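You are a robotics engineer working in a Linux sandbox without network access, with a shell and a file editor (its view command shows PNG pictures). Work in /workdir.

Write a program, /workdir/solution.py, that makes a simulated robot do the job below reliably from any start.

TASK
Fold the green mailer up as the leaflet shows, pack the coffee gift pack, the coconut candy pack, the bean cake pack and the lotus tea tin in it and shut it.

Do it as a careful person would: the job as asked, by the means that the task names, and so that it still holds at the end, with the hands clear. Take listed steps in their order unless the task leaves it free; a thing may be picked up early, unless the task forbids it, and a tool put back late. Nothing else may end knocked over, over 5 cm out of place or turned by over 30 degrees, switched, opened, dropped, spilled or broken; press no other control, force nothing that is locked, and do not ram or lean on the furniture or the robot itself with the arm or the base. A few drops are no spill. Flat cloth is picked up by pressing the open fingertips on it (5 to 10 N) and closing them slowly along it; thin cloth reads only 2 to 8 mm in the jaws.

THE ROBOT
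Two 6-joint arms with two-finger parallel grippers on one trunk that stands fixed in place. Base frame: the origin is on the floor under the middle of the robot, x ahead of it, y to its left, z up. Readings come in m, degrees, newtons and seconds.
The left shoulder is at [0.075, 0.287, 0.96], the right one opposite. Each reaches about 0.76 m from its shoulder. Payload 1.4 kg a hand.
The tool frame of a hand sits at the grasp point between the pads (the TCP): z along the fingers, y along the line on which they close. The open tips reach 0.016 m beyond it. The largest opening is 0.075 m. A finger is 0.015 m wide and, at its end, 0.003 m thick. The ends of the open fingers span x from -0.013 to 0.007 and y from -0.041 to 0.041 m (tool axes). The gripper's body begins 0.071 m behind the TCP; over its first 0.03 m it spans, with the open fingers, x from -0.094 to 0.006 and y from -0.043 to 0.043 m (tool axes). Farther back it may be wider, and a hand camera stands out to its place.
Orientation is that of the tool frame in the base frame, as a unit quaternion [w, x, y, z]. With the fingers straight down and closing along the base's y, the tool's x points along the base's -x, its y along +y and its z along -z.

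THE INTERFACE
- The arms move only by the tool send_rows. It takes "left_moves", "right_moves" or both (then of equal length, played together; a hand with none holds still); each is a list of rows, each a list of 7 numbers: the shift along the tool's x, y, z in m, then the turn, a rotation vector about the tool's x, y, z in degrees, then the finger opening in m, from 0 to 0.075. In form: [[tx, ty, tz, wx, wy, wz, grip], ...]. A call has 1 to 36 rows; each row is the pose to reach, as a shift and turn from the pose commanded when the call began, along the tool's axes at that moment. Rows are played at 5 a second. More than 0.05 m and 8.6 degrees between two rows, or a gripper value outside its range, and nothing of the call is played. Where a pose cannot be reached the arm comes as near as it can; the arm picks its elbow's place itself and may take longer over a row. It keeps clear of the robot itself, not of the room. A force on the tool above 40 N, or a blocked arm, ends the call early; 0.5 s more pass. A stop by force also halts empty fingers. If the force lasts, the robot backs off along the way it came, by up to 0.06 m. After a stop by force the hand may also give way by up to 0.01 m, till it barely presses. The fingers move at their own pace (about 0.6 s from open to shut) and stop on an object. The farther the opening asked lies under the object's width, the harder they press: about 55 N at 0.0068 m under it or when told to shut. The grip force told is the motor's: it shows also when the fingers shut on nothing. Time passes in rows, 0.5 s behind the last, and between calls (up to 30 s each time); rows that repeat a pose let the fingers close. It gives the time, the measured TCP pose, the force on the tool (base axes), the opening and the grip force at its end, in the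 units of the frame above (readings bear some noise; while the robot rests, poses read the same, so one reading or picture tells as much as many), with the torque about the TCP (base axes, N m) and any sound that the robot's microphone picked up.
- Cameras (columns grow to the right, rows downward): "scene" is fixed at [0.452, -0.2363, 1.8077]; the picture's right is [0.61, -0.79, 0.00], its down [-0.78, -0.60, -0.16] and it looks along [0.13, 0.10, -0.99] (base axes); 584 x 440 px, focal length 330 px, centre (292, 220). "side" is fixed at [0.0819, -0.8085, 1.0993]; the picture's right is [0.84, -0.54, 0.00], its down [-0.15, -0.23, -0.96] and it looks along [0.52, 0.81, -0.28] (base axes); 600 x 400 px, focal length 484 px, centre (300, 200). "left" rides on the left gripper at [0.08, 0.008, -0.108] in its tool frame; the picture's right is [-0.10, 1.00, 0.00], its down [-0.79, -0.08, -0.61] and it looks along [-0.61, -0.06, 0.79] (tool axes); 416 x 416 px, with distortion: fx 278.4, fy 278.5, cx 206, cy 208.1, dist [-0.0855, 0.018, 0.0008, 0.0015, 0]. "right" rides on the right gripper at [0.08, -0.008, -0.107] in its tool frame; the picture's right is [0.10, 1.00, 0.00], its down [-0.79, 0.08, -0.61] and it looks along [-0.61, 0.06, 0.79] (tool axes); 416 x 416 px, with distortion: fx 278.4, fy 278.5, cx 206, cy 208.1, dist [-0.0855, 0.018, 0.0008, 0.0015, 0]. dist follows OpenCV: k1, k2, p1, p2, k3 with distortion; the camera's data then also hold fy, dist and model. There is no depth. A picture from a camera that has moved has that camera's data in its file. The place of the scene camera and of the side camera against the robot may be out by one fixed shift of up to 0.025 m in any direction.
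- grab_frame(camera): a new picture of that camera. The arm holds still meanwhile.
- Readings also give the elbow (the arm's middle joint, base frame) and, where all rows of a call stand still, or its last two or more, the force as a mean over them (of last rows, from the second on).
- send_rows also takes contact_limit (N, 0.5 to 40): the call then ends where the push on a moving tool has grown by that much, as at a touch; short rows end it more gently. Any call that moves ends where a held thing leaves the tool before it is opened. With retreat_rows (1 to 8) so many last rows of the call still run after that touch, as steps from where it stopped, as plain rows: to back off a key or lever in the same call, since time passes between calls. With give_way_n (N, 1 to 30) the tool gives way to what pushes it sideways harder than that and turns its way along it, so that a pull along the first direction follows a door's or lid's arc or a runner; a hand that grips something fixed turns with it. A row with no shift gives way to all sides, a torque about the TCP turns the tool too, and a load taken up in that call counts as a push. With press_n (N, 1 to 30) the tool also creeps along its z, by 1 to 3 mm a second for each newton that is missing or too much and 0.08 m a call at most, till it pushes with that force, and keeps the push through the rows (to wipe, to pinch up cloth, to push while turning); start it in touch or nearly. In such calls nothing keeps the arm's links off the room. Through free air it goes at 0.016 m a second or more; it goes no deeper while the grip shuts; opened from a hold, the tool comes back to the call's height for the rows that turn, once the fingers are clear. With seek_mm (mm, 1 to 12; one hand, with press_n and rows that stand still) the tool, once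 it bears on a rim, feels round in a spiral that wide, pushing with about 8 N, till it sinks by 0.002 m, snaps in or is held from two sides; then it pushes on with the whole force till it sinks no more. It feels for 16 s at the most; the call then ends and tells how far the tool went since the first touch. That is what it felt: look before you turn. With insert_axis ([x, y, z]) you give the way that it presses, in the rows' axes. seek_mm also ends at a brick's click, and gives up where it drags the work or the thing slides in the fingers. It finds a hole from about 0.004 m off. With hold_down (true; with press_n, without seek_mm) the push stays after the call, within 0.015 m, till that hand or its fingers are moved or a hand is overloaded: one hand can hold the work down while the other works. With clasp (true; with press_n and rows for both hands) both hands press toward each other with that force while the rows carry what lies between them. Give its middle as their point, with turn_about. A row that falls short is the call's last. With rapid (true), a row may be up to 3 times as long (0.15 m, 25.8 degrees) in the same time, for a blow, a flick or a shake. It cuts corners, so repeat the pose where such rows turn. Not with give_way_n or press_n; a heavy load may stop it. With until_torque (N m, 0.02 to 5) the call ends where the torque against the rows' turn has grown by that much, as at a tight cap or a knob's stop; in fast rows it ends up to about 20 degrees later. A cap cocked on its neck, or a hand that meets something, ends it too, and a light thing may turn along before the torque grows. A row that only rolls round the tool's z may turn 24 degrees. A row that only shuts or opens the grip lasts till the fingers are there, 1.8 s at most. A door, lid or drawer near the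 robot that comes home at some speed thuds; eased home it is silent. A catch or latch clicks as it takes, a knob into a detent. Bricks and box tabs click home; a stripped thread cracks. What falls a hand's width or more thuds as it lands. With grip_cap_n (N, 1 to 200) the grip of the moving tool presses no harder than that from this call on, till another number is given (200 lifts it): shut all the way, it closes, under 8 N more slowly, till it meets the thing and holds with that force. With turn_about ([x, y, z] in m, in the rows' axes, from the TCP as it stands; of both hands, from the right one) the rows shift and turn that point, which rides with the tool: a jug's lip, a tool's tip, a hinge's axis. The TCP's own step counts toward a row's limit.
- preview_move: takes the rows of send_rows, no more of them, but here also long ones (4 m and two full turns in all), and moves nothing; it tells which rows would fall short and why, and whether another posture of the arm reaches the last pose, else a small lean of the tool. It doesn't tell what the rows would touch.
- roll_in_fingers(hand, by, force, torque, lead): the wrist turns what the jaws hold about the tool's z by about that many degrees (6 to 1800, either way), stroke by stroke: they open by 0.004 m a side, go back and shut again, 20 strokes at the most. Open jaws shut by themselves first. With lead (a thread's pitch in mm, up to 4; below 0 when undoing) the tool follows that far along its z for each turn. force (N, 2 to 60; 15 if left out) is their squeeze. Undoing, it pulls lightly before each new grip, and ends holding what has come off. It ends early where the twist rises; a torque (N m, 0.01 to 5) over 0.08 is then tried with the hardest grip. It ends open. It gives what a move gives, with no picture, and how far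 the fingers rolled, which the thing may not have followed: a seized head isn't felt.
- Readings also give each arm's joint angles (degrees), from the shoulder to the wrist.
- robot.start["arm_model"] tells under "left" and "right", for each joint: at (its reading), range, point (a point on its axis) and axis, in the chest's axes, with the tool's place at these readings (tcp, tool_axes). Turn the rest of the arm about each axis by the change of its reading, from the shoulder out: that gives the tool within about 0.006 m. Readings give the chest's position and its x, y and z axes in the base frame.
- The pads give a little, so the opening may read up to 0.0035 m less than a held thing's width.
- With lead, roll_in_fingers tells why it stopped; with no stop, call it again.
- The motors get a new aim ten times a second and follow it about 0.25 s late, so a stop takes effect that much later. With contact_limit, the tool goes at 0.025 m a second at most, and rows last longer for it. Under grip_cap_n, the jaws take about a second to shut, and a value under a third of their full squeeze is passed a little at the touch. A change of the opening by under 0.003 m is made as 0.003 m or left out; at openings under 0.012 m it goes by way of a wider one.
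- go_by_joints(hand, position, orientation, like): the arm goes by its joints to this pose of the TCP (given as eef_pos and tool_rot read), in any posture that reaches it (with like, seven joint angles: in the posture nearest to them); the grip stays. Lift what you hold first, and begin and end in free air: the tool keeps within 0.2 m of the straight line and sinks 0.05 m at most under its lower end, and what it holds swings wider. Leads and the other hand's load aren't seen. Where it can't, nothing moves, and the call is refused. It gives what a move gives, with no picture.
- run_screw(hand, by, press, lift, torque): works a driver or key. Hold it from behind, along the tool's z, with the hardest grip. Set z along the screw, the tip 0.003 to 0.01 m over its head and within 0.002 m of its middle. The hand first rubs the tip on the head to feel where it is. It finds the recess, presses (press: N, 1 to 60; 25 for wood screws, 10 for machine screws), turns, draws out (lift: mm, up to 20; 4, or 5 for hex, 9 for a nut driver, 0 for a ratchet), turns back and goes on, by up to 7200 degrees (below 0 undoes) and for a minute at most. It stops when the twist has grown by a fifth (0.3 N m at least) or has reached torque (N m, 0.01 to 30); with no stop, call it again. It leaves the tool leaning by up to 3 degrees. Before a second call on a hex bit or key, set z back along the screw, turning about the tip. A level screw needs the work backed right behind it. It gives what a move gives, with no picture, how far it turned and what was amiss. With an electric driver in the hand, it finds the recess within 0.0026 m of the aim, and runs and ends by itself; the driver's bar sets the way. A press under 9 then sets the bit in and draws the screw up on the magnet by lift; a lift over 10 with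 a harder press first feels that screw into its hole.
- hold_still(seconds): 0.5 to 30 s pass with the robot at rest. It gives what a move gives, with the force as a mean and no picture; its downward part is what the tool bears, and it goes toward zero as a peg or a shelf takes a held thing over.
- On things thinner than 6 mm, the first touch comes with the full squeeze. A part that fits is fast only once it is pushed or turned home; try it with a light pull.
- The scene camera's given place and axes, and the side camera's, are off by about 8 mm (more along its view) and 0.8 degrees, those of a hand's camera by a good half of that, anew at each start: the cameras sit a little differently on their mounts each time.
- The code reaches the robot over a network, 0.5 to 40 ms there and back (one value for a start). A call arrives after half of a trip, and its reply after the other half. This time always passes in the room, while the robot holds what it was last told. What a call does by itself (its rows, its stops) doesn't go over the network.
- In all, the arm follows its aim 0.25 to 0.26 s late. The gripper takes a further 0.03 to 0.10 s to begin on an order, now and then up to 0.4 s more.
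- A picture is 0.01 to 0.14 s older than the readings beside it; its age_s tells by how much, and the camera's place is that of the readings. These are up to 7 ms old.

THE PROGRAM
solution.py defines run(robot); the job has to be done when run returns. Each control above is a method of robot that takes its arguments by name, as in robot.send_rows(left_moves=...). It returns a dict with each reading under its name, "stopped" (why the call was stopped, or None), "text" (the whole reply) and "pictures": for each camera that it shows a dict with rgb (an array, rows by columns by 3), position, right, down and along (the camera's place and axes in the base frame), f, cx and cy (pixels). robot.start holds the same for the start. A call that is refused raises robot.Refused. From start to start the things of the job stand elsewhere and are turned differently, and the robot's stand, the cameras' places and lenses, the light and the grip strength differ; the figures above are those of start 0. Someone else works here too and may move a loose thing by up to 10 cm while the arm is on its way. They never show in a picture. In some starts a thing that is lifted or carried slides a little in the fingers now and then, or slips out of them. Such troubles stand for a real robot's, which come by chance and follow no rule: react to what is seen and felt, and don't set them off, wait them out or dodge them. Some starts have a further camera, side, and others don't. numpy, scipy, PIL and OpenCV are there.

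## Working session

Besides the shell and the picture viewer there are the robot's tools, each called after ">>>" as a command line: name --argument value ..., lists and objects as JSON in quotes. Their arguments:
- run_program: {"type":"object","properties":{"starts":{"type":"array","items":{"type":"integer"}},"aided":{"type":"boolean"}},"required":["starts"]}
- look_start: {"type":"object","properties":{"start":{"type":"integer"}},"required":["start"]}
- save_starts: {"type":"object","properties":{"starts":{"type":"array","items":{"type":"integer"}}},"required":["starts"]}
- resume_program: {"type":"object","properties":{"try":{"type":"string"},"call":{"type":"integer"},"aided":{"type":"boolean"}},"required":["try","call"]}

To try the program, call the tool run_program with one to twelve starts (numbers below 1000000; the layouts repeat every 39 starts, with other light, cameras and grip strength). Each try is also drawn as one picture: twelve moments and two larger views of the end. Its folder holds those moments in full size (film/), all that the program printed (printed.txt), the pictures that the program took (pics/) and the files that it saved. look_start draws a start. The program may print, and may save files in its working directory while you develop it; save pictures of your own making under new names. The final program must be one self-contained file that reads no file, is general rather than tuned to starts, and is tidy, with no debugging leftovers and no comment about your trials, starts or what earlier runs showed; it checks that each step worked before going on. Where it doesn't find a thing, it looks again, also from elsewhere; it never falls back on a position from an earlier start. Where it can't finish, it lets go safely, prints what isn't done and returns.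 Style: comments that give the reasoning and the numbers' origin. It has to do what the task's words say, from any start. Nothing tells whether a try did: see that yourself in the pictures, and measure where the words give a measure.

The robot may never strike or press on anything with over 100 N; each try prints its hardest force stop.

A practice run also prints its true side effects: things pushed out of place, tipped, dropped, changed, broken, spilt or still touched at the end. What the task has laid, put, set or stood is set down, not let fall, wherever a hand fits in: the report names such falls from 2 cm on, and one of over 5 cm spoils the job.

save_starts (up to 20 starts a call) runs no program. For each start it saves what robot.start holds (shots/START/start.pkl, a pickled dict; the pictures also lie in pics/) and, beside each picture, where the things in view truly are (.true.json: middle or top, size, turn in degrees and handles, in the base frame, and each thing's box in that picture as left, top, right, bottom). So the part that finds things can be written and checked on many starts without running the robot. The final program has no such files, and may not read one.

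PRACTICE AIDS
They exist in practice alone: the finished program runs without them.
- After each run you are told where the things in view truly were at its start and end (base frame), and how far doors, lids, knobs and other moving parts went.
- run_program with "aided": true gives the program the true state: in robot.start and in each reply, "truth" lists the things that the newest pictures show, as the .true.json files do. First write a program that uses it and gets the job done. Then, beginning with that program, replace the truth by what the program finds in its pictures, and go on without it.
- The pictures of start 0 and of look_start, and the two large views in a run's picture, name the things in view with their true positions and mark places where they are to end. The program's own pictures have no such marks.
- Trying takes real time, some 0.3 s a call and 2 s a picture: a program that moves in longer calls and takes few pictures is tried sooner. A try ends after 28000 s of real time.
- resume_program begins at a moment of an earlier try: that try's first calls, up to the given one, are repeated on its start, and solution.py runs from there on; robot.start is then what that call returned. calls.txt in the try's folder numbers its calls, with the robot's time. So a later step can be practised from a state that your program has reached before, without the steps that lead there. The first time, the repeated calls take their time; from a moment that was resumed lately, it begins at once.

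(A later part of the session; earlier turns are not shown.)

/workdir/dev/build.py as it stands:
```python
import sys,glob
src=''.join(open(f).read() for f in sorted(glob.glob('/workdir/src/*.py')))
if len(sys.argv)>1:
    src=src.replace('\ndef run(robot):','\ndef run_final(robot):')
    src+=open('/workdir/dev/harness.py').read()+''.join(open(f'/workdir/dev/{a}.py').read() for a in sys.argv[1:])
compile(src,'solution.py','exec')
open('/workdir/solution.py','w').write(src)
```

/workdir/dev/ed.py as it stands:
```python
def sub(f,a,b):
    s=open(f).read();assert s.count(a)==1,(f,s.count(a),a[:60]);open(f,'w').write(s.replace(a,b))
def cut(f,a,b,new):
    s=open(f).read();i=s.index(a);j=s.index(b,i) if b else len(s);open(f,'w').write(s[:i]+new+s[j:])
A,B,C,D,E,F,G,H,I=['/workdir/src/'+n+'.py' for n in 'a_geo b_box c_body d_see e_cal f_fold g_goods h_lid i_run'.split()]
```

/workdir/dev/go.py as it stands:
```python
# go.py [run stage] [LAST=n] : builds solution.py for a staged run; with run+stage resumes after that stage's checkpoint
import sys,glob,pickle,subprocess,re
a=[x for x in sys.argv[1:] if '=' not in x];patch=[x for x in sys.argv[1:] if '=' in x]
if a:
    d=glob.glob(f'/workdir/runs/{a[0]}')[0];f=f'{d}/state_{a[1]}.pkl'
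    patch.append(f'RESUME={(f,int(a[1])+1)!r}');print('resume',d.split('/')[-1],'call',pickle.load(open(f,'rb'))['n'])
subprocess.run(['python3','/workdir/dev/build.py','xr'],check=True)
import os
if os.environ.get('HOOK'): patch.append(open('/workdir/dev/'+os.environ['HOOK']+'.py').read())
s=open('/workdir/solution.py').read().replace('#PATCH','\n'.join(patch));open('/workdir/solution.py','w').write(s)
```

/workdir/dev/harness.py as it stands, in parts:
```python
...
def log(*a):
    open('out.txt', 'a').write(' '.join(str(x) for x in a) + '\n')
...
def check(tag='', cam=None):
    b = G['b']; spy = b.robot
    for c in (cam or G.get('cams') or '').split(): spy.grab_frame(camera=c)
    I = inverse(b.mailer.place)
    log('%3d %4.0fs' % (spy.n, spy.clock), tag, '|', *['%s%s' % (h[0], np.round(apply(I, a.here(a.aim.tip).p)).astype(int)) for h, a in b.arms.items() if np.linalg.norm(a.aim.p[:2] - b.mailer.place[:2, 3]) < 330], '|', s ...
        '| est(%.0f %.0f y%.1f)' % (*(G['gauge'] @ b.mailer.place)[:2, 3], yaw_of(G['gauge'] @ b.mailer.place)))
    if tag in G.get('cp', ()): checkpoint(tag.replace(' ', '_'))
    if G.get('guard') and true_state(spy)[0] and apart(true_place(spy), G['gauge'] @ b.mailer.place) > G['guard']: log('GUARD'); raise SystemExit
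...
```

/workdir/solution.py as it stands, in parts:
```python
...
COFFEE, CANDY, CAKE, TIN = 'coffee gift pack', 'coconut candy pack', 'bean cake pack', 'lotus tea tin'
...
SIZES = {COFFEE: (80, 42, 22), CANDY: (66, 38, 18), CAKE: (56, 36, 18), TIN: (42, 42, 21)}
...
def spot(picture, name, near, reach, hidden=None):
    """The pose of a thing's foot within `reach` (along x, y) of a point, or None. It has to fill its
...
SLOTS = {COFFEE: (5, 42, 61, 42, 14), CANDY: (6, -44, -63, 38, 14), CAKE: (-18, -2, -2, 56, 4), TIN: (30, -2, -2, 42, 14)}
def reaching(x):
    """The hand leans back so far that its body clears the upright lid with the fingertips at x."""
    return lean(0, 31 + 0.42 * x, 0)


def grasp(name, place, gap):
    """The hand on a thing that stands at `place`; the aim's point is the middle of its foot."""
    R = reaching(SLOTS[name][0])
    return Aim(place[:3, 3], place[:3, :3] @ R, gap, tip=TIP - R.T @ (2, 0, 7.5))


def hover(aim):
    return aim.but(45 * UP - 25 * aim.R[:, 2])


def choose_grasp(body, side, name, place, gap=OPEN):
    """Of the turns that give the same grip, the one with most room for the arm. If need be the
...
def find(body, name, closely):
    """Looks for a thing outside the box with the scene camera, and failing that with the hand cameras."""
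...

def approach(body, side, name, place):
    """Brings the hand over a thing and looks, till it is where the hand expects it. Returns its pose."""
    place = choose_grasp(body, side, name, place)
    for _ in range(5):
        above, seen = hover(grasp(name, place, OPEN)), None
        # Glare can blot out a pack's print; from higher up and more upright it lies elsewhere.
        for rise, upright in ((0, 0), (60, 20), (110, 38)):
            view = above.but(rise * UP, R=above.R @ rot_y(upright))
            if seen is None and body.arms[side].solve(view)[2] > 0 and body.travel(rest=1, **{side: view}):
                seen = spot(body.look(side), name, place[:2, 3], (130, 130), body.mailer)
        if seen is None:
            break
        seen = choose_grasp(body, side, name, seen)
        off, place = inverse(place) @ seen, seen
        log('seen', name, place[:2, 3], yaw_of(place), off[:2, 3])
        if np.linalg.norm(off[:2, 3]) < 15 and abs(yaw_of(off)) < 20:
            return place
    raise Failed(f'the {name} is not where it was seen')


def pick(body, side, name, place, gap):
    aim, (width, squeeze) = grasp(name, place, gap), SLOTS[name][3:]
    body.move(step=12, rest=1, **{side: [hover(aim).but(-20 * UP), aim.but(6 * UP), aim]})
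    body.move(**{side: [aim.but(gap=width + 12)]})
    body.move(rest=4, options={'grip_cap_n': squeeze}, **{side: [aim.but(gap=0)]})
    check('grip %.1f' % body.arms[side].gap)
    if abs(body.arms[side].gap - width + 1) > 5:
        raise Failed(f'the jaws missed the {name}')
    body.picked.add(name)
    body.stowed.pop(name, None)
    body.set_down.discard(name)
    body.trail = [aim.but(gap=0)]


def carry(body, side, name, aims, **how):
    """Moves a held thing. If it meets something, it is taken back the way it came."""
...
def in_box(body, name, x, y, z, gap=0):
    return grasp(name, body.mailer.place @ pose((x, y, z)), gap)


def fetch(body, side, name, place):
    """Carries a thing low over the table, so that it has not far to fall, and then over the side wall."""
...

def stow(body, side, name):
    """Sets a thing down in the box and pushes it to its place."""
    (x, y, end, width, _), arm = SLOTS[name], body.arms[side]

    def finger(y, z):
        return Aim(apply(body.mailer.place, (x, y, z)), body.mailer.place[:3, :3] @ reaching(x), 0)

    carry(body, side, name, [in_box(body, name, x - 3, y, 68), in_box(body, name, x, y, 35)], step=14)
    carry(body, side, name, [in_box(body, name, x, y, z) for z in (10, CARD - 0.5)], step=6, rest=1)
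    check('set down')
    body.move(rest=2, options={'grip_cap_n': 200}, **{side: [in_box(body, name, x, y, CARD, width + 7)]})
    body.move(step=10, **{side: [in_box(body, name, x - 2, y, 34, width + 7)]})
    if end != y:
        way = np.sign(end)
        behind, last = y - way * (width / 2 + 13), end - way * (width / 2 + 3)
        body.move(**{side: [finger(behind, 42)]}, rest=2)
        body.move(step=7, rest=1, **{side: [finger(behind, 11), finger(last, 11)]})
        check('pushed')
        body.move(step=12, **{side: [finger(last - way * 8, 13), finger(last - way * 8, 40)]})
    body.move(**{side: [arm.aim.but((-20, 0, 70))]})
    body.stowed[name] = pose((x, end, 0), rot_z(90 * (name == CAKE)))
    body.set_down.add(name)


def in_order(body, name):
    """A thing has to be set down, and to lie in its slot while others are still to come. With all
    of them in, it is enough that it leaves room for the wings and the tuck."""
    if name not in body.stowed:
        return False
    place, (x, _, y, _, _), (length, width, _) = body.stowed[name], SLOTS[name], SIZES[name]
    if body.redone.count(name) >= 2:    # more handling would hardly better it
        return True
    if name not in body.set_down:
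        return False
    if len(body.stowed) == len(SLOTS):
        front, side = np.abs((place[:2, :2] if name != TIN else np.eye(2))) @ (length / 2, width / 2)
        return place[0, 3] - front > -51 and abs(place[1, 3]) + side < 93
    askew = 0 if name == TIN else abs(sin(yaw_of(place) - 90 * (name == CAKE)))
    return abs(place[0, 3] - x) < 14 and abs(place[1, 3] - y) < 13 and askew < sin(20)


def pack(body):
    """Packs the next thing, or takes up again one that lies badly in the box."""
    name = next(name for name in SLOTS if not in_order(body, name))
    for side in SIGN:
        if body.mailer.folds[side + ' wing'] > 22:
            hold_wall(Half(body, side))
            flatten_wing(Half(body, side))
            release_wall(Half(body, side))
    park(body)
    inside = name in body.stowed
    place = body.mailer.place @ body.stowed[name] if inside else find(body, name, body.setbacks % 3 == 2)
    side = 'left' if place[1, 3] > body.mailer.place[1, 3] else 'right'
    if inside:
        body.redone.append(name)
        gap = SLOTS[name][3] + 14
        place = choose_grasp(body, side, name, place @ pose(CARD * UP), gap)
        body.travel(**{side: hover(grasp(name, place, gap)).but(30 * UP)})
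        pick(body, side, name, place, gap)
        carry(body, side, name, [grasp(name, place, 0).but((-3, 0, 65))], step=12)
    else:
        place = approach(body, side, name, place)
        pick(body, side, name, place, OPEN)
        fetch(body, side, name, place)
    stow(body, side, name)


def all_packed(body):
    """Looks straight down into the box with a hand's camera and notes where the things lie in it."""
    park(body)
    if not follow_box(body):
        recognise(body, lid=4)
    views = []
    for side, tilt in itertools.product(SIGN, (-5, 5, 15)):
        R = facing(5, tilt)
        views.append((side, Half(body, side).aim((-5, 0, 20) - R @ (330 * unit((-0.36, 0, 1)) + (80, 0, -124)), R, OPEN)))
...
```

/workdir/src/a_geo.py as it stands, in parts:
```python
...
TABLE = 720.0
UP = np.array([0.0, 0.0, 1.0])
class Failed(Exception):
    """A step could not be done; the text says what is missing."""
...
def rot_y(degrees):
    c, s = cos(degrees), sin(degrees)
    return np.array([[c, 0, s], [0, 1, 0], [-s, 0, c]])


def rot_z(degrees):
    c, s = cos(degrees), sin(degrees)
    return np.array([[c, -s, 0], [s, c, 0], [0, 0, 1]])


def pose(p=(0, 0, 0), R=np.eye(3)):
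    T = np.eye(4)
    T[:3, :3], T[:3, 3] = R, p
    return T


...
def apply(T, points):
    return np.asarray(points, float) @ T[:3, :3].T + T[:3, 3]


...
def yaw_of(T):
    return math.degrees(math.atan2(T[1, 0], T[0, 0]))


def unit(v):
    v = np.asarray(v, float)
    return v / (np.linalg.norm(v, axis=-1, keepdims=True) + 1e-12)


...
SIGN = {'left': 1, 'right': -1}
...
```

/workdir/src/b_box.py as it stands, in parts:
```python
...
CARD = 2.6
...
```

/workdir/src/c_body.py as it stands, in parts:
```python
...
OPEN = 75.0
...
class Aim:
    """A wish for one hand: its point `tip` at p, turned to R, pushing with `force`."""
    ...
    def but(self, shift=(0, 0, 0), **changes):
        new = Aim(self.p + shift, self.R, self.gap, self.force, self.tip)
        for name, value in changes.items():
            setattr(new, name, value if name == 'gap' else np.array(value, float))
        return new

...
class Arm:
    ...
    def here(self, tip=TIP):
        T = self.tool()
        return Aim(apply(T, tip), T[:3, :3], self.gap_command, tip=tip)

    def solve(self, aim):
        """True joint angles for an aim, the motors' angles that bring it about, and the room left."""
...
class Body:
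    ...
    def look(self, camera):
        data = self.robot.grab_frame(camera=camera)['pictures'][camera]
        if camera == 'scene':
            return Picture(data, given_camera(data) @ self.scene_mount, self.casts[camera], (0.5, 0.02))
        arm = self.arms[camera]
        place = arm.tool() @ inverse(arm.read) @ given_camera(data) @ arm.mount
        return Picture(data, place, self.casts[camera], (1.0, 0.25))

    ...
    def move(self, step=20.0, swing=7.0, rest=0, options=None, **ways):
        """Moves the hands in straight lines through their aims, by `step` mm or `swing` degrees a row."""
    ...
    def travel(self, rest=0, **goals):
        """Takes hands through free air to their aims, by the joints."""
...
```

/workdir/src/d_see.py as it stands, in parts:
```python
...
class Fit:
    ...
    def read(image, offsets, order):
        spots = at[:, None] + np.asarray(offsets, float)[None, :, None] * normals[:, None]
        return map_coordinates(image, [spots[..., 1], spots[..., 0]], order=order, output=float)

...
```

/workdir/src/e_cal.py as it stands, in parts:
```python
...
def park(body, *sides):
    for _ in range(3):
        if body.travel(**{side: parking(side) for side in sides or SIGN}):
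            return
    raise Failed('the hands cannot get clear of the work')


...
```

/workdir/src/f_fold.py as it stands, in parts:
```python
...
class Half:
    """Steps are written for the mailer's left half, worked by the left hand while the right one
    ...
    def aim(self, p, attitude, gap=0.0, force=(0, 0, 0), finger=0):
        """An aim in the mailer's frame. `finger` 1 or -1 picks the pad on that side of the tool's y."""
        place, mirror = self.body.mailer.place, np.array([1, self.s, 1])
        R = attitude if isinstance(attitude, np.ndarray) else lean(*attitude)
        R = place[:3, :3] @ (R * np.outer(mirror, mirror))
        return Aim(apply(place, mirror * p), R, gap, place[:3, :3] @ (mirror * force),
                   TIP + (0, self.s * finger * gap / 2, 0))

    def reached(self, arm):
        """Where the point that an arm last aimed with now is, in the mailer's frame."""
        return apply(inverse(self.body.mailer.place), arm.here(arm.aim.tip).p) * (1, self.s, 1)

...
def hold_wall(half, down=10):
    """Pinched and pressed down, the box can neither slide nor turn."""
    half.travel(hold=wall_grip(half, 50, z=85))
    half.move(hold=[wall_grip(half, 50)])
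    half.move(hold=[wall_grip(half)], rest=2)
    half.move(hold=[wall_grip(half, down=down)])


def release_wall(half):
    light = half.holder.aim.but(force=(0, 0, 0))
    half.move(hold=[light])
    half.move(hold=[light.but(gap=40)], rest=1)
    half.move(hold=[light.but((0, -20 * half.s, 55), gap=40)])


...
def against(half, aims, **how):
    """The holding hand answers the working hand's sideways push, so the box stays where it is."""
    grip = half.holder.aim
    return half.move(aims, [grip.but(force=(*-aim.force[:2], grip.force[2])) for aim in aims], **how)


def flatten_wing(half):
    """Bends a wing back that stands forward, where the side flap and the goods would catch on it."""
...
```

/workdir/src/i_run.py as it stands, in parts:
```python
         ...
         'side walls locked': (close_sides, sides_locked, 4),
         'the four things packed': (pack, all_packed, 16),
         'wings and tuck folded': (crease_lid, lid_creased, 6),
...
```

```bash
cd /workdir && cat src/c_body.py; sed -n 1,30p src/b_box.py
```

```text
# ---------------------------------------------------------------- moving

# Stiffness of the joints in N m / rad, found by pressing on the table. A push is made by
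# commanding each joint beyond its place by torque / stiffness.
STIFFNESS = np.array([80.0, 80.0, 80.0, 10.0, 10.0, 10.0])
# An arm counts as blocked when it trails its command by some 100 mm, which limits a push.
MOST_GIVE = 80.0
# Each joint rests this far short of its command (friction; for the first also play in the gear).
LAG = np.radians([0.25, 0.38, 0.27, 0.24, 0.25, 0.22])
PLAY = np.radians([0.13, 0, 0, 0, 0, 0])
# How far the links give under load unseen by the motors, per N m; fitted to hand-camera pictures.
FLEX = np.radians([0.0, 0.05, 0.08, 0.4, 1.0, 0.0])
# The same fit puts the shoulders this far off their nominal place (mm, then radians).
USUAL_SEAT = np.array([3.0, 1.0, -3.0, 0.0, -0.0213, 0.0])
TIP = np.array([0.0, 0.0, 16.0])
OPEN = 75.0
# Balls (x, y, z, radius in the tool frame) that cover the hand; a finger's y counts from its pad.
FINGER_BALLS = np.array([[0, 1, 11, 6], [-3, 2, 0, 8], [-3, 3, -13, 9], [-19, 3, -14, 10], [-7, 7, -32, 13],
                         [-35, 7, -34, 14], [-58, 10, -52, 16], [-10, 10, -52, 16]], float)
HAND_BALLS = np.array([[x, y, -80, 27] for x in (-16, -44, -72) for y in (-22, 22)]
                      + [[-44, 0, -120, 35], [-44, 0, -166, 35], [88, 0, -122, 20], [50, 0, -125, 14],
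                         [15, 0, -125, 14]], float)
# The robot's own deck, seen in the scene camera: it reaches out to here and is this high.
DECK_X, DECK_Z = 170.0, 900.0


def ball_gap(a, b):
    return (np.linalg.norm(a[:, None, :3] - b[None, :, :3], axis=2) - a[:, None, 3] - b[None, :, 3]).min()


class Aim:
    """A wish for one hand: its point `tip` at p, turned to R, pushing with `force`."""

    def __init__(self, p, R, gap, force=(0, 0, 0), tip=TIP):
        self.p, self.R, self.gap = np.array(p, float), R, float(gap)
        self.force, self.tip = np.array(force, float), np.array(tip, float)

    def tool(self):
        return pose(self.p - self.R @ self.tip, self.R)

    def but(self, shift=(0, 0, 0), **changes):
        new = Aim(self.p + shift, self.R, self.gap, self.force, self.tip)
        for name, value in changes.items():
            setattr(new, name, value if name == 'gap' else np.array(value, float))
        return new

    def toward(self, other, t):
        start = apply(self.tool(), other.tip)
        return Aim(start + t * (other.p - start), self.R @ turn(t * turn_vector(self.R.T @ other.R)),
                   self.gap + t * (other.gap - self.gap), self.force + t * (other.force - self.force), other.tip)


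def seat_pose(seat):
    return pose(SHOULDER_Z * UP) @ nudge(seat) @ pose(-SHOULDER_Z * UP)


class Arm:
    """One arm's readings, its last command, and what is known of its errors."""

    def __init__(self, side, reply):
        self.side = side
        self.seat = seat_pose(USUAL_SEAT)
        self.offsets = np.zeros(6)      # true joint angles less the read ones
        self.mount = np.eye(4)          # how the hand's camera sits off its given place
        self.heading = np.zeros(6)      # the way each joint last turned, -1 to 1
        self.note(reply)
        self.gap_command = min(OPEN, self.gap)
        self.aim = Aim((0, 0, 0), np.eye(3), 0)
        self.lose_track()

    def note(self, reply):
        self.read = pose(np.array(reply[self.side + '_eef_pos']) * 1000,
                         from_quaternion(reply[self.side + '_tool_rot']))
        self.q_read = solve(self.side, self.read)[0]
        self.gap = reply[self.side + '_finger_gap'] * 1000

    def lose_track(self):
        """After a call was cut short, the robot's command is only known to be near the reading."""
        self.command, self.q_motor, self.exact = self.read, self.q_read, False
        self.aim = self.here(self.aim.tip)

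    def loaded_joints(self):
        """The read joint angles with the links' give added, but not yet the offsets."""
        weight = torques(self.side, self.q_read, TIP, np.zeros(3))[0]
        return self.q_read + FLEX * (weight - STIFFNESS * (self.q_motor - self.q_read)) - PLAY * self.heading

    def joints(self):
        return self.loaded_joints() + self.offsets

    def tool(self):
        return self.seat @ forward(self.side, self.joints())

    def here(self, tip=TIP):
        T = self.tool()
        return Aim(apply(T, tip), T[:3, :3], self.gap_command, tip=tip)

    def solve(self, aim):
        """True joint angles for an aim, the motors' angles that bring it about, and the room left."""
        q, room = solve(self.side, inverse(self.seat) @ aim.tool())
        weight, push = torques(self.side, q, aim.tip, aim.force)
        give = np.linalg.norm((forward(self.side, q + push / STIFFNESS) - forward(self.side, q))[:3, 3])
        push = push * MOST_GIVE / max(give, MOST_GIVE)
        motor = q - self.offsets - FLEX * (weight - push) + push / STIFFNESS
        return q, motor, min(room + 3, solve(self.side, forward(self.side, motor))[1])

    def balls(self, q=None, gap=None):
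        """Balls that cover the arm from the elbow on."""
        T, axes, joints = chain(self.side, self.joints() if q is None else q)
        finger = FINGER_BALLS + (0, (self.gap if gap is None else gap) / 2, 0, 0)
        hand = np.vstack([finger, finger * (1, -1, 1, 1), HAND_BALLS])
        hand[:, :3] = apply(T, hand[:, :3])
        forearm = [[*(joints[3] + t * (joints[2] - joints[3])), 38] for t in (0, 0.25, 0.5, 0.75, 1)]
        balls = np.vstack([hand, forearm, [*(joints[4] - 55 * axes[4]), 35]])
        balls[:, :3] = apply(self.seat, balls[:, :3])
        return balls

    def track(self, motors, gaps):
        """Rows through these motor angles: split to a row's limits, and ahead by the joints' lag."""
        rows = []
        for motor, gap in zip(motors, gaps):
            start = self.q_motor
            step = inverse(forward(self.side, start)) @ forward(self.side, motor)
            parts = math.ceil(max(np.linalg.norm(step[:3, 3]) / 38, np.linalg.norm(turn_vector(step[:3, :3])) / 0.11,
                                  1e-6))
            self.heading = np.clip(self.heading + (motor - start) / 0.003, -1, 1)
            rows += [(forward(self.side, start + (motor - start) * (i + 1) / parts + LAG * self.heading), gap)
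                     for i in range(parts)]
            self.q_motor = motor
        return rows


class Body:
    """Both arms: turns aims into rows and keeps track of what was commanded."""

    def __init__(self, robot):
        self.robot = robot
        self.arms = {side: Arm(side, robot.start) for side in SIGN}
        self.mailer = None
        self.reply = robot.start
        self.clicks = 0
        self.locked = set()     # the sides whose tabs have clicked
        self.carrying = False
        self.picked, self.set_down = set(), set()
        self.redone = []        # a thing's name for each time it was taken up again in the box
        self.trail = []         # the way that the thing in hand has come
        self.stowed = {}        # where things lie in the box, in its frame
        self.pressed_shut = False
        self.round = self.setbacks = 0      # of the present step: rounds so far, and those that went wrong
        self.scene_mount = np.eye(4)
        self.casts = dict.fromkeys(('scene', 'left', 'right'), (0.0, 0.0, 0.0))

    def look(self, camera):
        data = self.robot.grab_frame(camera=camera)['pictures'][camera]
        if camera == 'scene':
            return Picture(data, given_camera(data) @ self.scene_mount, self.casts[camera], (0.5, 0.02))
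        arm = self.arms[camera]
        place = arm.tool() @ inverse(arm.read) @ given_camera(data) @ arm.mount
        return Picture(data, place, self.casts[camera], (1.0, 0.25))

    def other(self, side):
        return self.arms['left' if side == 'right' else 'right']

    def note(self, reply):
        self.reply = reply
        self.clicks += str(reply.get('heard')).count('click')
        for arm in self.arms.values():
            arm.note(reply)

    def play(self, tracks, **options):
        """Plays lists of (pose, gap) commands, one list a hand. False if they were cut short."""
        count = max(map(len, tracks.values()))
        tracks = {side: track + track[-1:] * (count - len(track)) for side, track in tracks.items()}
        restarts = 0
        while any(tracks.values()):
            moves = {}
            for side, track in tracks.items():
                arm = self.arms[side]
                back = inverse(arm.command)
                moves[side + '_moves'] = [
                    [*map(float, (back @ T)[:3, 3] / 1000), *map(float, np.degrees(turn_vector((back @ T)[:3, :3]))),
                     min(max(gap, 0.0), OPEN) / 1000] for T, gap in track[:36]]
            try:
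                self.note(self.robot.send_rows(**moves, **options))
            except self.robot.Refused as refusal:
                for arm in self.arms.values():
                    arm.q_motor, arm.aim = solve(arm.side, arm.command)[0], arm.here()
                raise Failed(f'a move was refused: {refusal}') from None
            for side, track in tracks.items():
                self.arms[side].command, self.arms[side].gap_command = track[:36][-1]
            stop = self.reply['stopped'] or ''
            if 'left the tool' in stop and not self.carrying and restarts < 3:
                # Card that springs from between the fingers counts as a lost load: go on from that row.
                restarts, row = restarts + 1, int(re.search(r'row (\d+)', stop)[1]) - 1
                for side, arm in self.arms.items():
                    track = tracks.get(side, [(arm.command, arm.gap_command)])
                    goal, gap = track[min(row, len(track) - 1)]
                    arm.command, arm.exact = arm.read, False
                    tracks[side] = [(part_way(arm.read, goal, t), gap) for t in (0.33, 0.67, 1)] + track[row + 1:]
                count = max(map(len, tracks.values()))
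                tracks = {side: track + track[-1:] * (count - len(track)) for side, track in tracks.items()}
            elif stop or any('out of reach' in key for key in self.reply):
                for side in tracks:
                    self.arms[side].lose_track()
                return False
            else:
                tracks = {side: track[36:] for side, track in tracks.items()}
        return True

    def move(self, step=20.0, swing=7.0, rest=0, options=None, **ways):
        """Moves the hands in straight lines through their aims, by `step` mm or `swing` degrees a row."""
        plans = {}
        for side, way in ways.items():
            arm, aims = self.arms[side], []
            for goal in way:
                start = aims[-1] if aims else arm.aim
                count = math.ceil(max(np.linalg.norm(goal.p - apply(start.tool(), goal.tip)) / step,
                                      math.degrees(np.linalg.norm(turn_vector(start.R.T @ goal.R))) / swing,
                                      np.linalg.norm(goal.force - start.force) / 8, 1e-6) - 1e-7)
                aims += [start.toward(goal, (i + 1) / count) for i in range(count)]
            _, motors, rooms = zip(*map(arm.solve, aims))
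            if min(rooms) < 0:
                raise Failed(f'the {side} hand cannot reach where it is needed')
            plans[side] = motors, aims
        return self.follow(plans, rest, options or {})

    def follow(self, plans, rest, options):
        tracks = {}
        for side, (motors, aims) in plans.items():
            rows = self.arms[side].track(motors, [aim.gap for aim in aims])
            tracks[side] = rows + rows[-1:] * rest
            self.arms[side].aim = aims[-1]
        return self.play(tracks, **options)

    def clearance(self, side, q, gap, frames, others):
        """How far an arm at these true joint angles stays from everything it should not touch."""
        mine = self.arms[side].balls(q, gap)
        centres, radii = mine[:, :3], mine[:, 3]
        deck = np.hypot(np.maximum(centres[:, 0] - DECK_X, 0), np.maximum(centres[:, 2] - DECK_Z, 0))
        gaps = [(centres[:, 2] - radii).min() - TABLE - 10, (deck - radii).min(), ball_gap(mine, others) - 15]
        if frames is not None:
            gaps.append((panel_gaps(frames, centres) - radii).min())
        return min(gaps)

    def route(self, side, goal, gap):
        """True joint angles that lead to the goal through free air, by way of random higher
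        postures if the direct way is barred. Near both ends only their own clearance is asked."""
        start = self.arms[side].joints()
        frames = self.mailer and np.array(list(self.mailer.frames().values()))
        others = self.other(side).balls()
        ends = [(q, self.clearance(side, q, gap, frames, others)) for q in (start, goal)]

        def free(a, b):
            for t in np.linspace(0, 1, 2 + int(np.abs(b - a).max() / 0.04))[1:]:
                q = a + t * (b - a)
                wanted = min([25.0] + [room - 2 + 25 * np.abs(q - end).max() for end, room in ends])
                if self.clearance(side, q, gap, frames, others) < wanted:
                    return False
            return True

        if free(start, goal):
            return []
        random = np.random.default_rng(0)
        for attempt in range(400):
            spread = 0.1 + attempt / 400
            stops = []
            for t in ((0.5,), (0.1, 0.9))[attempt % 2]:
                lift = random.uniform(0, spread)
                q = start + (t + random.normal(0, 0.15)) * (goal - start) + random.normal(0, spread / 3, 6)
                stops.append(np.clip(q + lift * np.array([0, -1, 0, 1, 0, 0]), LIMITS[:, 0] + 0.1, LIMITS[:, 1] - 0.1))
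            if all(free(a, b) for a, b in zip([start] + stops, stops + [goal])):
                return stops
        raise Failed(f'the {side} hand finds no free way')

    def travel(self, rest=0, **goals):
        """Takes hands through free air to their aims, by the joints."""
        plans = {}
        for side, aim in goals.items():
            arm = self.arms[side]
            q, motor, room = arm.solve(aim)
            if room < 0:
                raise Failed(f'the {side} hand cannot reach where it is needed')
            stops = [arm.q_motor] + [stop + motor - q for stop in self.route(side, q, aim.gap)] + [motor]
            motors = [a + t * (b - a) for a, b in zip(stops, stops[1:])
                      for t in np.linspace(0, 1, 2 + int(np.abs(b - a).max() / 0.35))[1:]]
            plans[side] = motors, [aim] * len(motors)
        if not self.follow(plans, rest, {}):
            return False
        for side in goals:
            arm = self.arms[side]
            if not arm.exact:   # rows are relative; only this call takes a pose as it is
                with contextlib.suppress(self.robot.Refused):
                    self.note(self.robot.go_by_joints(hand=side, position=list(map(float, arm.command[:3, 3] / 1000)),
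                                                      orientation=to_quaternion(arm.command[:3, :3])))
                    arm.exact = True
        return True


# ---------------------------------------------------------------- the mailer
# Mailer frame: origin on the table under the middle of the floor, x toward the lid, y to the
# left. The outline and creases were measured on rectified pictures of the flat blank. A crease's
# angle is 0 when flat and 90 in the finished box. The floor's "crease" is its tilt off the table.

CARD = 2.6
WALL_X, EAR_Y, SIDE_Y, LID_X, TUCK_X, WING_Y = 56.5, 100.0, 103.3, 114.1, 224.0, 92.4
TOP_Y, INNER_Y, RIM_Y = 161.3, 168.1, 222.6


def both_halves(half):
    return half + [(x, -y) for x, y in half[::-1] if y]


def make_panels():
    """name: (parent, point on the crease, its axis, outline on the flat blank), parents first."""
    panels = {
        'floor': (None, (WALL_X, 0), (0, 1), both_halves([(-WALL_X, SIDE_Y), (WALL_X, SIDE_Y)])),
        'front': ('floor', (-WALL_X, 0), (0, 1), both_halves([(-LID_X, EAR_Y), (-WALL_X, EAR_Y)])),
        'back': ('floor', (WALL_X, 0), (0, -1), both_halves([(WALL_X, EAR_Y), (LID_X, EAR_Y)])),
        'lid': ('back', (LID_X, 0), (0, -1), both_halves([(LID_X, WING_Y), (TUCK_X, WING_Y)])),
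        'tuck': ('lid', (TUCK_X, 0), (0, -1), both_halves(
            [(TUCK_X, 86.7), (255, 86.7), (265.3, 84), (272.6, 76.7), (275.3, 66.5)]))}
    ear = [(59.5, EAR_Y), (59.5, 148), (62, 150.8), (96.5, 150.8), (109.7, 126), (112, EAR_Y)]
    wing = [(116.5, WING_Y), (117.6, 101.3), (126.6, 114.4), (139.8, 126.3), (160, 140), (200, 140),
            (216.5, WING_Y)]
    for side, s in SIGN.items():
        for name, parent, crease, outline in (
                ('front ear', 'front', EAR_Y, [(-x, y) for x, y in ear]),
```

```bash
cd /workdir && python3 - <<'E'
exec(open('/workdir/dev/ed.py').read())
cut(G,"def approach(body","def pick(body",'''def approach(body, side, name, place):
    """Brings the hand over a thing and looks, till it is where the hand expects it. Returns the pose to grasp."""
    for _ in range(5):
        grip = choose_grasp(body, side, name, place)
        above, seen = hover(grasp(name, grip, OPEN)), None
        # Glare can blot out a pack's print; from higher up and more upright it lies elsewhere.
        for rise, upright in ((0, 0), (60, 20), (110, 38)):
            view = above.but(rise * UP, R=above.R @ rot_y(upright))
            if seen is None and body.arms[side].solve(view)[2] > 0 and body.travel(rest=1, **{side: view}):
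                seen = spot(body.look(side), name, place[:2, 3], (130, 130), body.mailer)
        if seen is None:
            break
        turned = (yaw_of(seen) - yaw_of(place) + 90) % 180 - 90
        log('seen', name, seen[:2, 3], '%.0f' % yaw_of(seen), (seen - place)[:2, 3], '%.0f' % turned)
        if np.linalg.norm((seen - place)[:2, 3]) < 15 and abs(turned) < 20:
            return pose(seen[:3, 3], rot_z(turned) @ grip[:3, :3])
        place = seen
    raise Failed(f'the {name} is not where it was seen')


''')
sub(G,'''def stow(body, side, name):
    """Sets a thing down in the box and pushes it to its place."""
    (x, y, end, width, _), arm = SLOTS[name], body.arms[side]

    def finger(y, z):
        """It leans, and so bears on the thing some 4 mm nearer than its tip is."""
        return Aim(apply(body.mailer.place, (x + 4, y, z)), body.mailer.place[:3, :3] @ reaching(x + 4), 0)

''','''def fingertip(body, x, y, z, down=0):
    return Aim(apply(body.mailer.place, (x, y, z)), body.mailer.place[:3, :3] @ reaching(x), 0, -down * UP)


def stow(body, side, name):
    """Sets a thing down in the box and pushes it to its place."""
    (x, y, end, width, _), arm = SLOTS[name], body.arms[side]

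    def finger(y, z):
        """It leans, and so bears on the thing some 4 mm nearer than its tip is."""
        return fingertip(body, x + 4, y, z)

''')
sub(G,"    if body.redone.count(name) >= 2: ","    if body.redone.count(name) >= 4: ")
cut(G,"def pack(body)","def all_packed",'''def take_up_again(body, side, name):
    """Lifts a thing that lies badly in the box. The jaws fit round it only away from the walls, so
    from near one a fingertip on its top slides it inward instead, and the answer is False."""
    place, (x, y, _, width, _) = body.stowed[name], SLOTS[name]
    body.redone.append(name)
    way = np.array([x, np.clip(place[1, 3], -30, 30), 0]) - place[:3, 3] * (1, 1, 0)
    if abs(way[0]) > 12 or abs(way[1]) > 10:
        start = np.clip(place[:3, 3], (-25, -62, 0), (35, 62, 0))
        body.travel(**{side: fingertip(body, *start + 95 * UP)})
        body.move(**{side: [fingertip(body, *start + 52 * UP)]}, rest=1)
        body.move(step=3, options={'contact_limit': 3}, **{side: [fingertip(body, *start + (SIZES[name][2] + 1) * UP)]})
        start[2] = body.arms[side].here().p[2] - TABLE
        check('on top %.1f' % start[2])
        body.move(step=5, rest=1, **{side: [fingertip(body, *start, 3), fingertip(body, *start + 1.2 * way, 3)]})
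        check('slid')
        body.move(**{side: [fingertip(body, *start + 1.2 * way + z * UP) for z in (5, 80)]})
        return False
    grip = choose_grasp(body, side, name, body.mailer.place @ place @ pose(CARD * UP), width + 14)
    body.travel(**{side: hover(grasp(name, grip, width + 14)).but(30 * UP)})
    pick(body, side, name, grip, width + 14)
    carry(body, side, name, [grasp(name, grip, 0).but((-3, 0, 45))], step=12)
    return True


def pack(body):
    """Packs the next thing, or sees to one that lies badly in the box."""
    name = next(name for name in SLOTS if not in_order(body, name))
    for side in SIGN:
        if body.mailer.folds[side + ' wing'] > 22:
            hold_wall(Half(body, side))
            flatten_wing(Half(body, side))
            release_wall(Half(body, side))
    park(body)
    if name in body.stowed:
        side = 'left' if body.mailer.place[1, 3] > 0 else 'right'
        if take_up_again(body, side, name):
            stow(body, side, name)
        return
    place = find(body, name, body.setbacks % 3 == 2)
    side = 'left' if place[1, 3] > body.mailer.place[1, 3] else 'right'
    place = approach(body, side, name, place)
    pick(body, side, name, place, OPEN)
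    fetch(body, side, name, place)
    stow(body, side, name)


''')
sub(I,"(pack, all_packed, 16)","(pack, all_packed, 20)")
E
cat > dev/drop.py <<'E'
def hook(b):
    import builtins
    real = globals()['carry']; done = set()
    def carry2(body, side, name, aims, **how):
        if how.get('step') == 14 and len(aims) == 1 and name not in done:
            done.add(name)
            y = {COFFEE: 66, CANDY: -70, CAKE: 10, TIN: -5}[name]
            real(body, side, name, [in_box(body, name, SLOTS[name][0] - 12, y, 78)], **how)
            body.move(rest=3, **{side: [body.arms[side].aim.but(gap=SLOTS[name][3] + 5)]})
            check('DROPPED')
            raise Failed('dropped')
        return real(body, side, name, aims, **how)
    globals()['carry'] = carry2
E
HOOK=drop python3 dev/go.py 084_start36 3 LAST=4
```

```text
resume 084_start36 call 255
```

>>> resume_program --try "084_start36" --call 255 --aided true

```text
start 36: the program ran to its end; ended at 1087 s after 383 calls; force stops 0; side effects: gift coffee was dropped, not set down; gift candy was dropped, not set down; coffee gift pack was let fall 7 cm into its place; coconut candy pack was let fall 6 cm into its place; picture: runs/085_start36/film.png
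truly, at the start (base frame, m): green mailer middle [0.478, -0.119, 0.721], turned -112.0 degrees; coffee gift pack middle [0.41, 0.221, 0.731], turned -78.0 degrees; green mailer inside top [0.482, -0.12, 0.723], turned -112.0 degrees; coconut candy pack middle [0.41, -0.427, 0.729], turned -94.0 degrees; bean cake pack middle [0.559, 0.215, 0.729], turned -79.0 degrees; lotus tea tin middle [0.535, -0.43, 0.73], turned -38.0 degrees; green mailer right inner wall middle [0.404, -0.3, 0.721], turned to 0.0 degrees (shut 90.0, open 0.0); green mailer right wall top middle [0.416, -0.271, 0.721], turned to 0.0 degrees (shut 90.0, open 0.0); green mailer right outer wall middle [0.428, -0.241, 0.721], turned to -0.0 degrees (shut 90.0, open 0.0); green mailer right back ear middle [0.509, -0.266, 0.721], turned to 0.0 degrees (shut 90.0, open 0.0); green mailer right front ear middle [0.353, -0.202, 0.721], turned to -0.0 degrees (shut 90.0, open 0.0); green mailer right lid wing middle [0.593, -0.288, 0.721], turned to 0.0 degrees (shut 90.0, open 0.0); green mailer left front ear middle [0.448, 0.029, 0.721], turned to -0.0 degrees (shut 90.0, open 0.0); green mailer back wall middle [0.558, -0.151, 0.721], turned to -0.0 degrees (shut 90.0, open 0.0); green mailer front wall middle [0.4, -0.086, 0.721], turned to 0.0 degrees (shut 90.0, open 0.0); green mailer lid middle [0.635, -0.183, 0.721], turned to -0.0 degrees (shut 90.0, open 0.0)
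truly, at the end (base frame, m): green mailer middle [0.485, -0.101, 0.721], turned -84.0 degrees; coffee gift pack middle [0.472, -0.039, 0.734], turned 8.0 degrees; green mailer inside top [0.489, -0.101, 0.723], turned -84.0 degrees; coconut candy pack middle [0.485, -0.165, 0.732], turned 6.0 degrees; bean cake pack middle [0.518, 0.064, 0.729], turned -84.0 degrees; lotus tea tin middle [0.535, -0.43, 0.73], turned -38.0 degrees; green mailer tuck flap middle [0.545, -0.094, 0.915], turned to -0.9 degrees (shut 90.0, open 0.0); green mailer lid middle [0.543, -0.095, 0.834], turned to -0.3 degrees (shut 90.0, open 0.0); green mailer right lid wing middle [0.555, -0.207, 0.835], turned to 0.1 degrees (shut 90.0, open 0.0); green mailer right wall top middle [0.496, -0.201, 0.78], turned to 80.8 degrees (shut 90.0, open 0.0); green mailer right inner wall middle [0.496, -0.197, 0.752], turned to 98.4 degrees (shut 90.0, open 0.0); green mailer right front ear middle [0.465, -0.204, 0.749], turned to 89.5 degrees (shut 90.0, open 0.0); green mailer front wall middle [0.429, -0.107, 0.75], turned to 89.4 degrees (shut 90.0, open 0.0); green mailer right outer wall middle [0.497, -0.204, 0.751], turned to 89.6 degrees (shut 90.0, open 0.0); green mailer right back ear middle [0.528, -0.197, 0.749], turned to 89.5 degrees (shut 90.0, open 0.0); green mailer left lid wing middle [0.531, 0.018, 0.835], turned to -1.6 degrees (shut 90.0, open 0.0)
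truly, parts that move: green mailer right inner wall turns from 90 (shut) to 0 (open) degrees: 0 at the start, 0 to 109.2 on the way, 98.4 at the end; green mailer right wall top turns from 90 (shut) to 0 (open) degrees: 0 at the start, 0 to 97.8 on the way, 80.8 at the end; green mailer right outer wall turns from 90 (shut) to 0 (open) degrees: -0 at the start, -0 to 90.6 on the way, 89.6 at the end; green mailer right back ear turns from 90 (shut) to 0 (open) degrees: 0 at the start, -23.5 to 163 on the way, 89.5 at the end; green mailer right front ear turns from 90 (shut) to 0 (open) degrees: -0 at the start, -28.7 to 167.9 on the way, 89.5 at the end; green mailer right lid wing turns from 90 (shut) to 0 (open) degrees: 0 at the start, 0 to 0.1 on the way, 0.1 at the end; green mailer left front ear turns from 90 (shut) to 0 (open) degrees: -0 at the start, -11.8 to 169.3 on the way, 89.5 at the end; green mailer back wall turns from 90 (shut) to 0 (open) degrees: -0 at the start, -0 to 146.7 on the way, 89.4 at the end
Setback: dropped.
Setback: dropped.
Setback: the left hand cannot reach where it is needed.
Setback: the left hand cannot reach where it is needed.
Setback: the left hand cannot reach where it is needed.
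Setback: the left hand cannot reach where it is needed.
Setback: the left hand cannot reach where it is needed.
Setback: the left hand cannot reach where it is needed.
Setback: the left hand cannot reach where it is needed.
Setback: the left hand cannot reach where it is needed.
Setback: the jaws missed the bean cake pack.
Setback: the bean cake pack is not where it was seen.
```

```bash
cd /workdir && sed -E 's/ (rt|lt|ri|li|ro|lo|tf|lid|back|front|[lr][fb]e|[lr]w)=-?[0-9]+//g; s/\| est.*//; s/array//g; s/(\.[0-9])[0-9]{4,}/\1/g' runs/085_start36/out.txt | grep -vE "^observe|^inside fit" | cut -c1-170 | head -60
```

```text
found coffee gift pack [422. 216.] -80.0
seen coffee gift pack [426. 214.] -80 [ 4. -2.] 0
263  420s grip 41.5 | | box(390 -112 0 y3 t0) 
269  432s DROPPED | l[-7 66 78] | coff(-6 68 14 y0 t0) box(390 -112 0 y3 t0) 
SETBACK dropped
  inside coffee gift pack 0.86 (([-7.9, 66.3]), 2.0)
279  448s packed | l[-20  79 192] | coff(-6 68 14 y0 t0) box(390 -112 0 y3 t0) 
   !! 283 stopped stopped in row 10 (right hand): the force on the tool changed by as much as was asked; the commanded pose now lies on the row's line, as far along as th
284  462s on top 28.0 | r[-10  62  28] | coff(-6 68 14 y0 t0) box(390 -112 0 y3 t0) 
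286  465s slid | r[ 4 27 29] | coff(-6 66 15 y1 t3) box(403 -135 0 y3 t0) 
  inside coffee gift pack 0.84 (([-7.4, 64.4]), 2.0)
293  478s packed | l[-21  79 192] | coff(-6 66 14 y1 t0) box(403 -135 0 y3 t0) 
   !! 297 stopped stopped in row 10 (right hand): the force on the tool changed by as much as was asked; the commanded pose now lies on the row's line, as far along as th
298  492s on top 28.1 | r[-9 63 28] | coff(-6 66 14 y1 t0) box(403 -135 0 y3 t0) 
300  495s slid | r[ 4 31 29] | coff(-5 66 14 y0 t0) box(418 -160 0 y4 t0) 
  inside coffee gift pack 0.71 (([-7.7, 64.3]), 2.0)
307  507s packed | r[-22 -16 207] | coff(-5 66 14 y0 t0) box(418 -160 0 y4 t0) 
   !! 311 stopped stopped in row 10 (right hand): the force on the tool changed by as much as was asked; the commanded pose now lies on the row's line, as far along as th
312  521s on top 28.2 | r[-8 62 28] | coff(-5 66 14 y0 t0) box(418 -160 0 y4 t0) 
314  523s slid | r[ 3 30 29] | coff(-6 65 14 y1 t0) box(430 -182 0 y4 t0) 
  inside coffee gift pack 0.81 (([-7.2, 64.4]), 4.0)
321  535s packed | r[-22 -16 208] | coff(-6 65 14 y1 t0) box(430 -182 0 y4 t0) 
   !! 325 stopped stopped in row 10 (right hand): the force on the tool changed by as much as was asked; the commanded pose now lies on the row's line, as far along as th
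326  549s on top 28.1 | r[-8 61 28] | coff(-6 65 14 y1 t0) box(430 -182 0 y4 t0) 
328  552s slid | r[ 4 31 29] | coff(-5 64 14 y1 t0) box(443 -207 0 y5 t0) 
  inside coffee gift pack 0.84 (([-6.8, 64.4]), 4.0)
335  564s packed | r[-22 -16 207] | coff(-5 64 14 y1 t0) box(443 -207 0 y5 t0) 
found coconut candy pack [ 412. -434.] -96.0
seen coconut candy pack [ 414. -436.] -96 [ 2. -2.] 0
343  579s grip 37.7 | r[ -49 -218   -1] | coff(-5 64 14 y1 t0) box(443 -207 0 y5 t0) 
349  591s DROPPED | r[ -8 -71  76] | coff(-5 64 14 y1 t0) coco(-12 -72 12 y0 t0) box(443 -207 0 y5 t0) 
SETBACK dropped
  inside coffee gift pack 0.82 (([-6.8, 64.4]), 4.0)
  inside coconut candy pack 0.89 (([-13.6, -71.4]), 2.0)
359  604s packed | r[-23 -16 205] | coff(-5 64 14 y1 t0) coco(-12 -72 12 y0 t0) box(443 -207 0 y5 t0) 
   !! 363 stopped stopped in row 11 (right hand): the force on the tool changed by as much as was asked; the commanded pose now lies on the row's line, as far along as th
364  616s on top 23.9 | r[-15 -61  24] | coff(-5 64 14 y1 t0) coco(-12 -72 12 y0 t0) box(443 -207 0 y5 t0) 
366  619s slid | r[  7 -25  25] | coff(-5 64 14 y1 t0) coco(-10 -72 12 y1 t0) box(462 -171 0 y5 t0) 
  inside coffee gift pack 0.82 (([-0.6, 66.3]), 4.0)
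  inside coconut candy pack 0.85 (([ -7.3, -65.6]), 4.0)
373  630s packed | r[-21 -15 208] | coff(-5 64 14 y1 t0) coco(-9 -70 12 y0 t0) box(462 -171 0 y5 t0) 
   !! 377 stopped stopped in row 11 (right hand): the force on the tool changed by as much as was asked; the commanded pose now lies on the row's line, as far along as th
378  643s on top 24.1 | r[ -9 -61  24] | coff(-5 64 14 y1 t0) coco(-9 -70 12 y0 t0) box(462 -171 0 y5 t0) 
380  646s slid | r[  5 -34  25] | coff(-5 64 14 y1 t0) coco(-9 -70 12 y0 t0) box(473 -144 0 y6 t0) 
  inside coffee gift pack 0.82 (([-0.4, 64.3]), 6.0)
  inside coconut candy pack 0.79 (([ -6. , -67.7]), 4.0)
387  656s packed | r[-23 -15 208] | coff(-5 64 14 y1 t0) coco(-9 -70 12 y0 t0) box(473 -144 0 y6 t0) 
   !! 391 stopped stopped in row 11 (right hand): the force on the tool changed by as much as was asked; the commanded pose now lies on the row's line, as far along as th
392  669s on top 24.4 | r[ -7 -60  24] | coff(-5 64 14 y1 t0) coco(-9 -70 12 y0 t0) box(473 -144 0 y6 t0) 
394  672s slid | r[  3 -37  24] | coff(-5 64 14 y1 t0) coco(-9 -69 12 y0 t0) box(479 -123 0 y6 t0) 
  inside coffee gift pack 0.82 (([ 0.1, 64.3]), 6.0)
  inside coconut candy pack 0.82 (([ -4.3, -65.9]), 6.0)
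401  683s packed | r[-20 -15 209] | coff(-6 63 14 y1 t0) coco(-9 -69 12 y0 t0) box(480 -122 0 y6 t0) 
   !! 405 stopped stopped in row 11 (right hand): the force on the tool changed by as much as was asked; the commanded pose now lies on the row's line, as far along as th
406  696s on top 24.4 | r[ -5 -61  24] | coff(-6 63 14 y1 t0) coco(-9 -69 12 y0 t0) box(480 -122 0 y6 t0) 
408  699s slid | r[  6 -34  25] | coff(-6 63 14 y2 t0) coco(-7 -65 12 y0 t0) box(485 -101 0 y6 t0) 
  inside coffee gift pack 0.83 (([-2.1, 64.5]), 8.0)
  inside coconut candy pack 0.81 (([ -3.5, -59.9]), 6.0)
415  710s packed | r[-22 -49 201] | coff(-6 63 14 y2 t0) coco(-7 -64 12 y0 t0) box(485 -101 0 y6 t0) 
found bean cake pack [574. 218.] -16.0
```

```bash
cd /workdir && python3 - <<'E'
exec(open('/workdir/dev/ed.py').read())
cut(G,"def take_up_again(body","def pack(body)",'''def slide_inward(body, name, way):
    """A fingertip on a thing's top slides it over the floor, while the other hand holds the box."""
    start = np.clip(body.stowed[name][:3, 3], (-25, -62, 0), (35, 62, 0))
    half = Half(body, 'left' if start[1] > 0 else 'right')
    hold_wall(half)
    half.travel(fingertip(body, *start + 95 * UP))
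    half.move([fingertip(body, *start + 52 * UP)], rest=1)
    half.move([fingertip(body, *start + (SIZES[name][2] + 1) * UP)], step=3, options={'contact_limit': 3})
    start[2] = half.reached(half.worker)[2]
    check('on top %.1f' % start[2])
    pull = body.mailer.place[:3, :3] @ (2.5 * unit(way) - 3 * UP)
    against(half, [fingertip(body, *start, 3), *(fingertip(body, *start + t * way).but(force=pull) for t in (0, 1)),
                   fingertip(body, *start + way, 3)], step=5, rest=1)
    check('slid')
    half.move([fingertip(body, *start + way + z * UP) for z in (5, 80)])
    release_wall(half)


def repack(body, name):
    """Sets a thing down anew that lies badly in the box. The jaws fit round it only away from the walls."""
    place, (x, y, _, width, _) = body.stowed[name], SLOTS[name]
    body.redone.append(name)
    way = np.array([x, np.clip(place[1, 3], -32, 32), 0]) - place[:3, 3] * (1, 1, 0)
    if np.abs(way).max() > 12:
        slide_inward(body, name, way)
        return
    side = 'left' if body.mailer.place[1, 3] > 0 else 'right'
    grip = choose_grasp(body, side, name, body.mailer.place @ place @ pose(CARD * UP), width + 14)
    body.travel(**{side: hover(grasp(name, grip, width + 14)).but(30 * UP)})
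    pick(body, side, name, grip, width + 14)
    carry(body, side, name, [grasp(name, grip, 0).but((-3, 0, 45))], step=12)
    stow(body, side, name)


''')
sub(G,"""        side = 'left' if body.mailer.place[1, 3] > 0 else 'right'
        if take_up_again(body, side, name):
            stow(body, side, name)
        return
""","""        repack(body, name)
        return
""")
E
cat > dev/p.sh <<'E'
#!/bin/bash
sed -E 's/ (rt|lt|ri|li|ro|lo|tf|lid|back|front|[lr][fb]e|[lr]w)=-?[0-9]+//g; s/\| est.*//; s/array//g; s/(\.[0-9])[0-9]{4,}/\1/g' /workdir/runs/$1/out.txt | sed -n "/${2:-found}/,\$p" | grep -vE "^observe|^inside fit|changed by as much" | cut -c1-${4:-150} | head -${3:-50}
E
chmod +x dev/p.sh; HOOK=drop python3 dev/go.py 084_start36 3 LAST=4
```

```text
resume 084_start36 call 255
```

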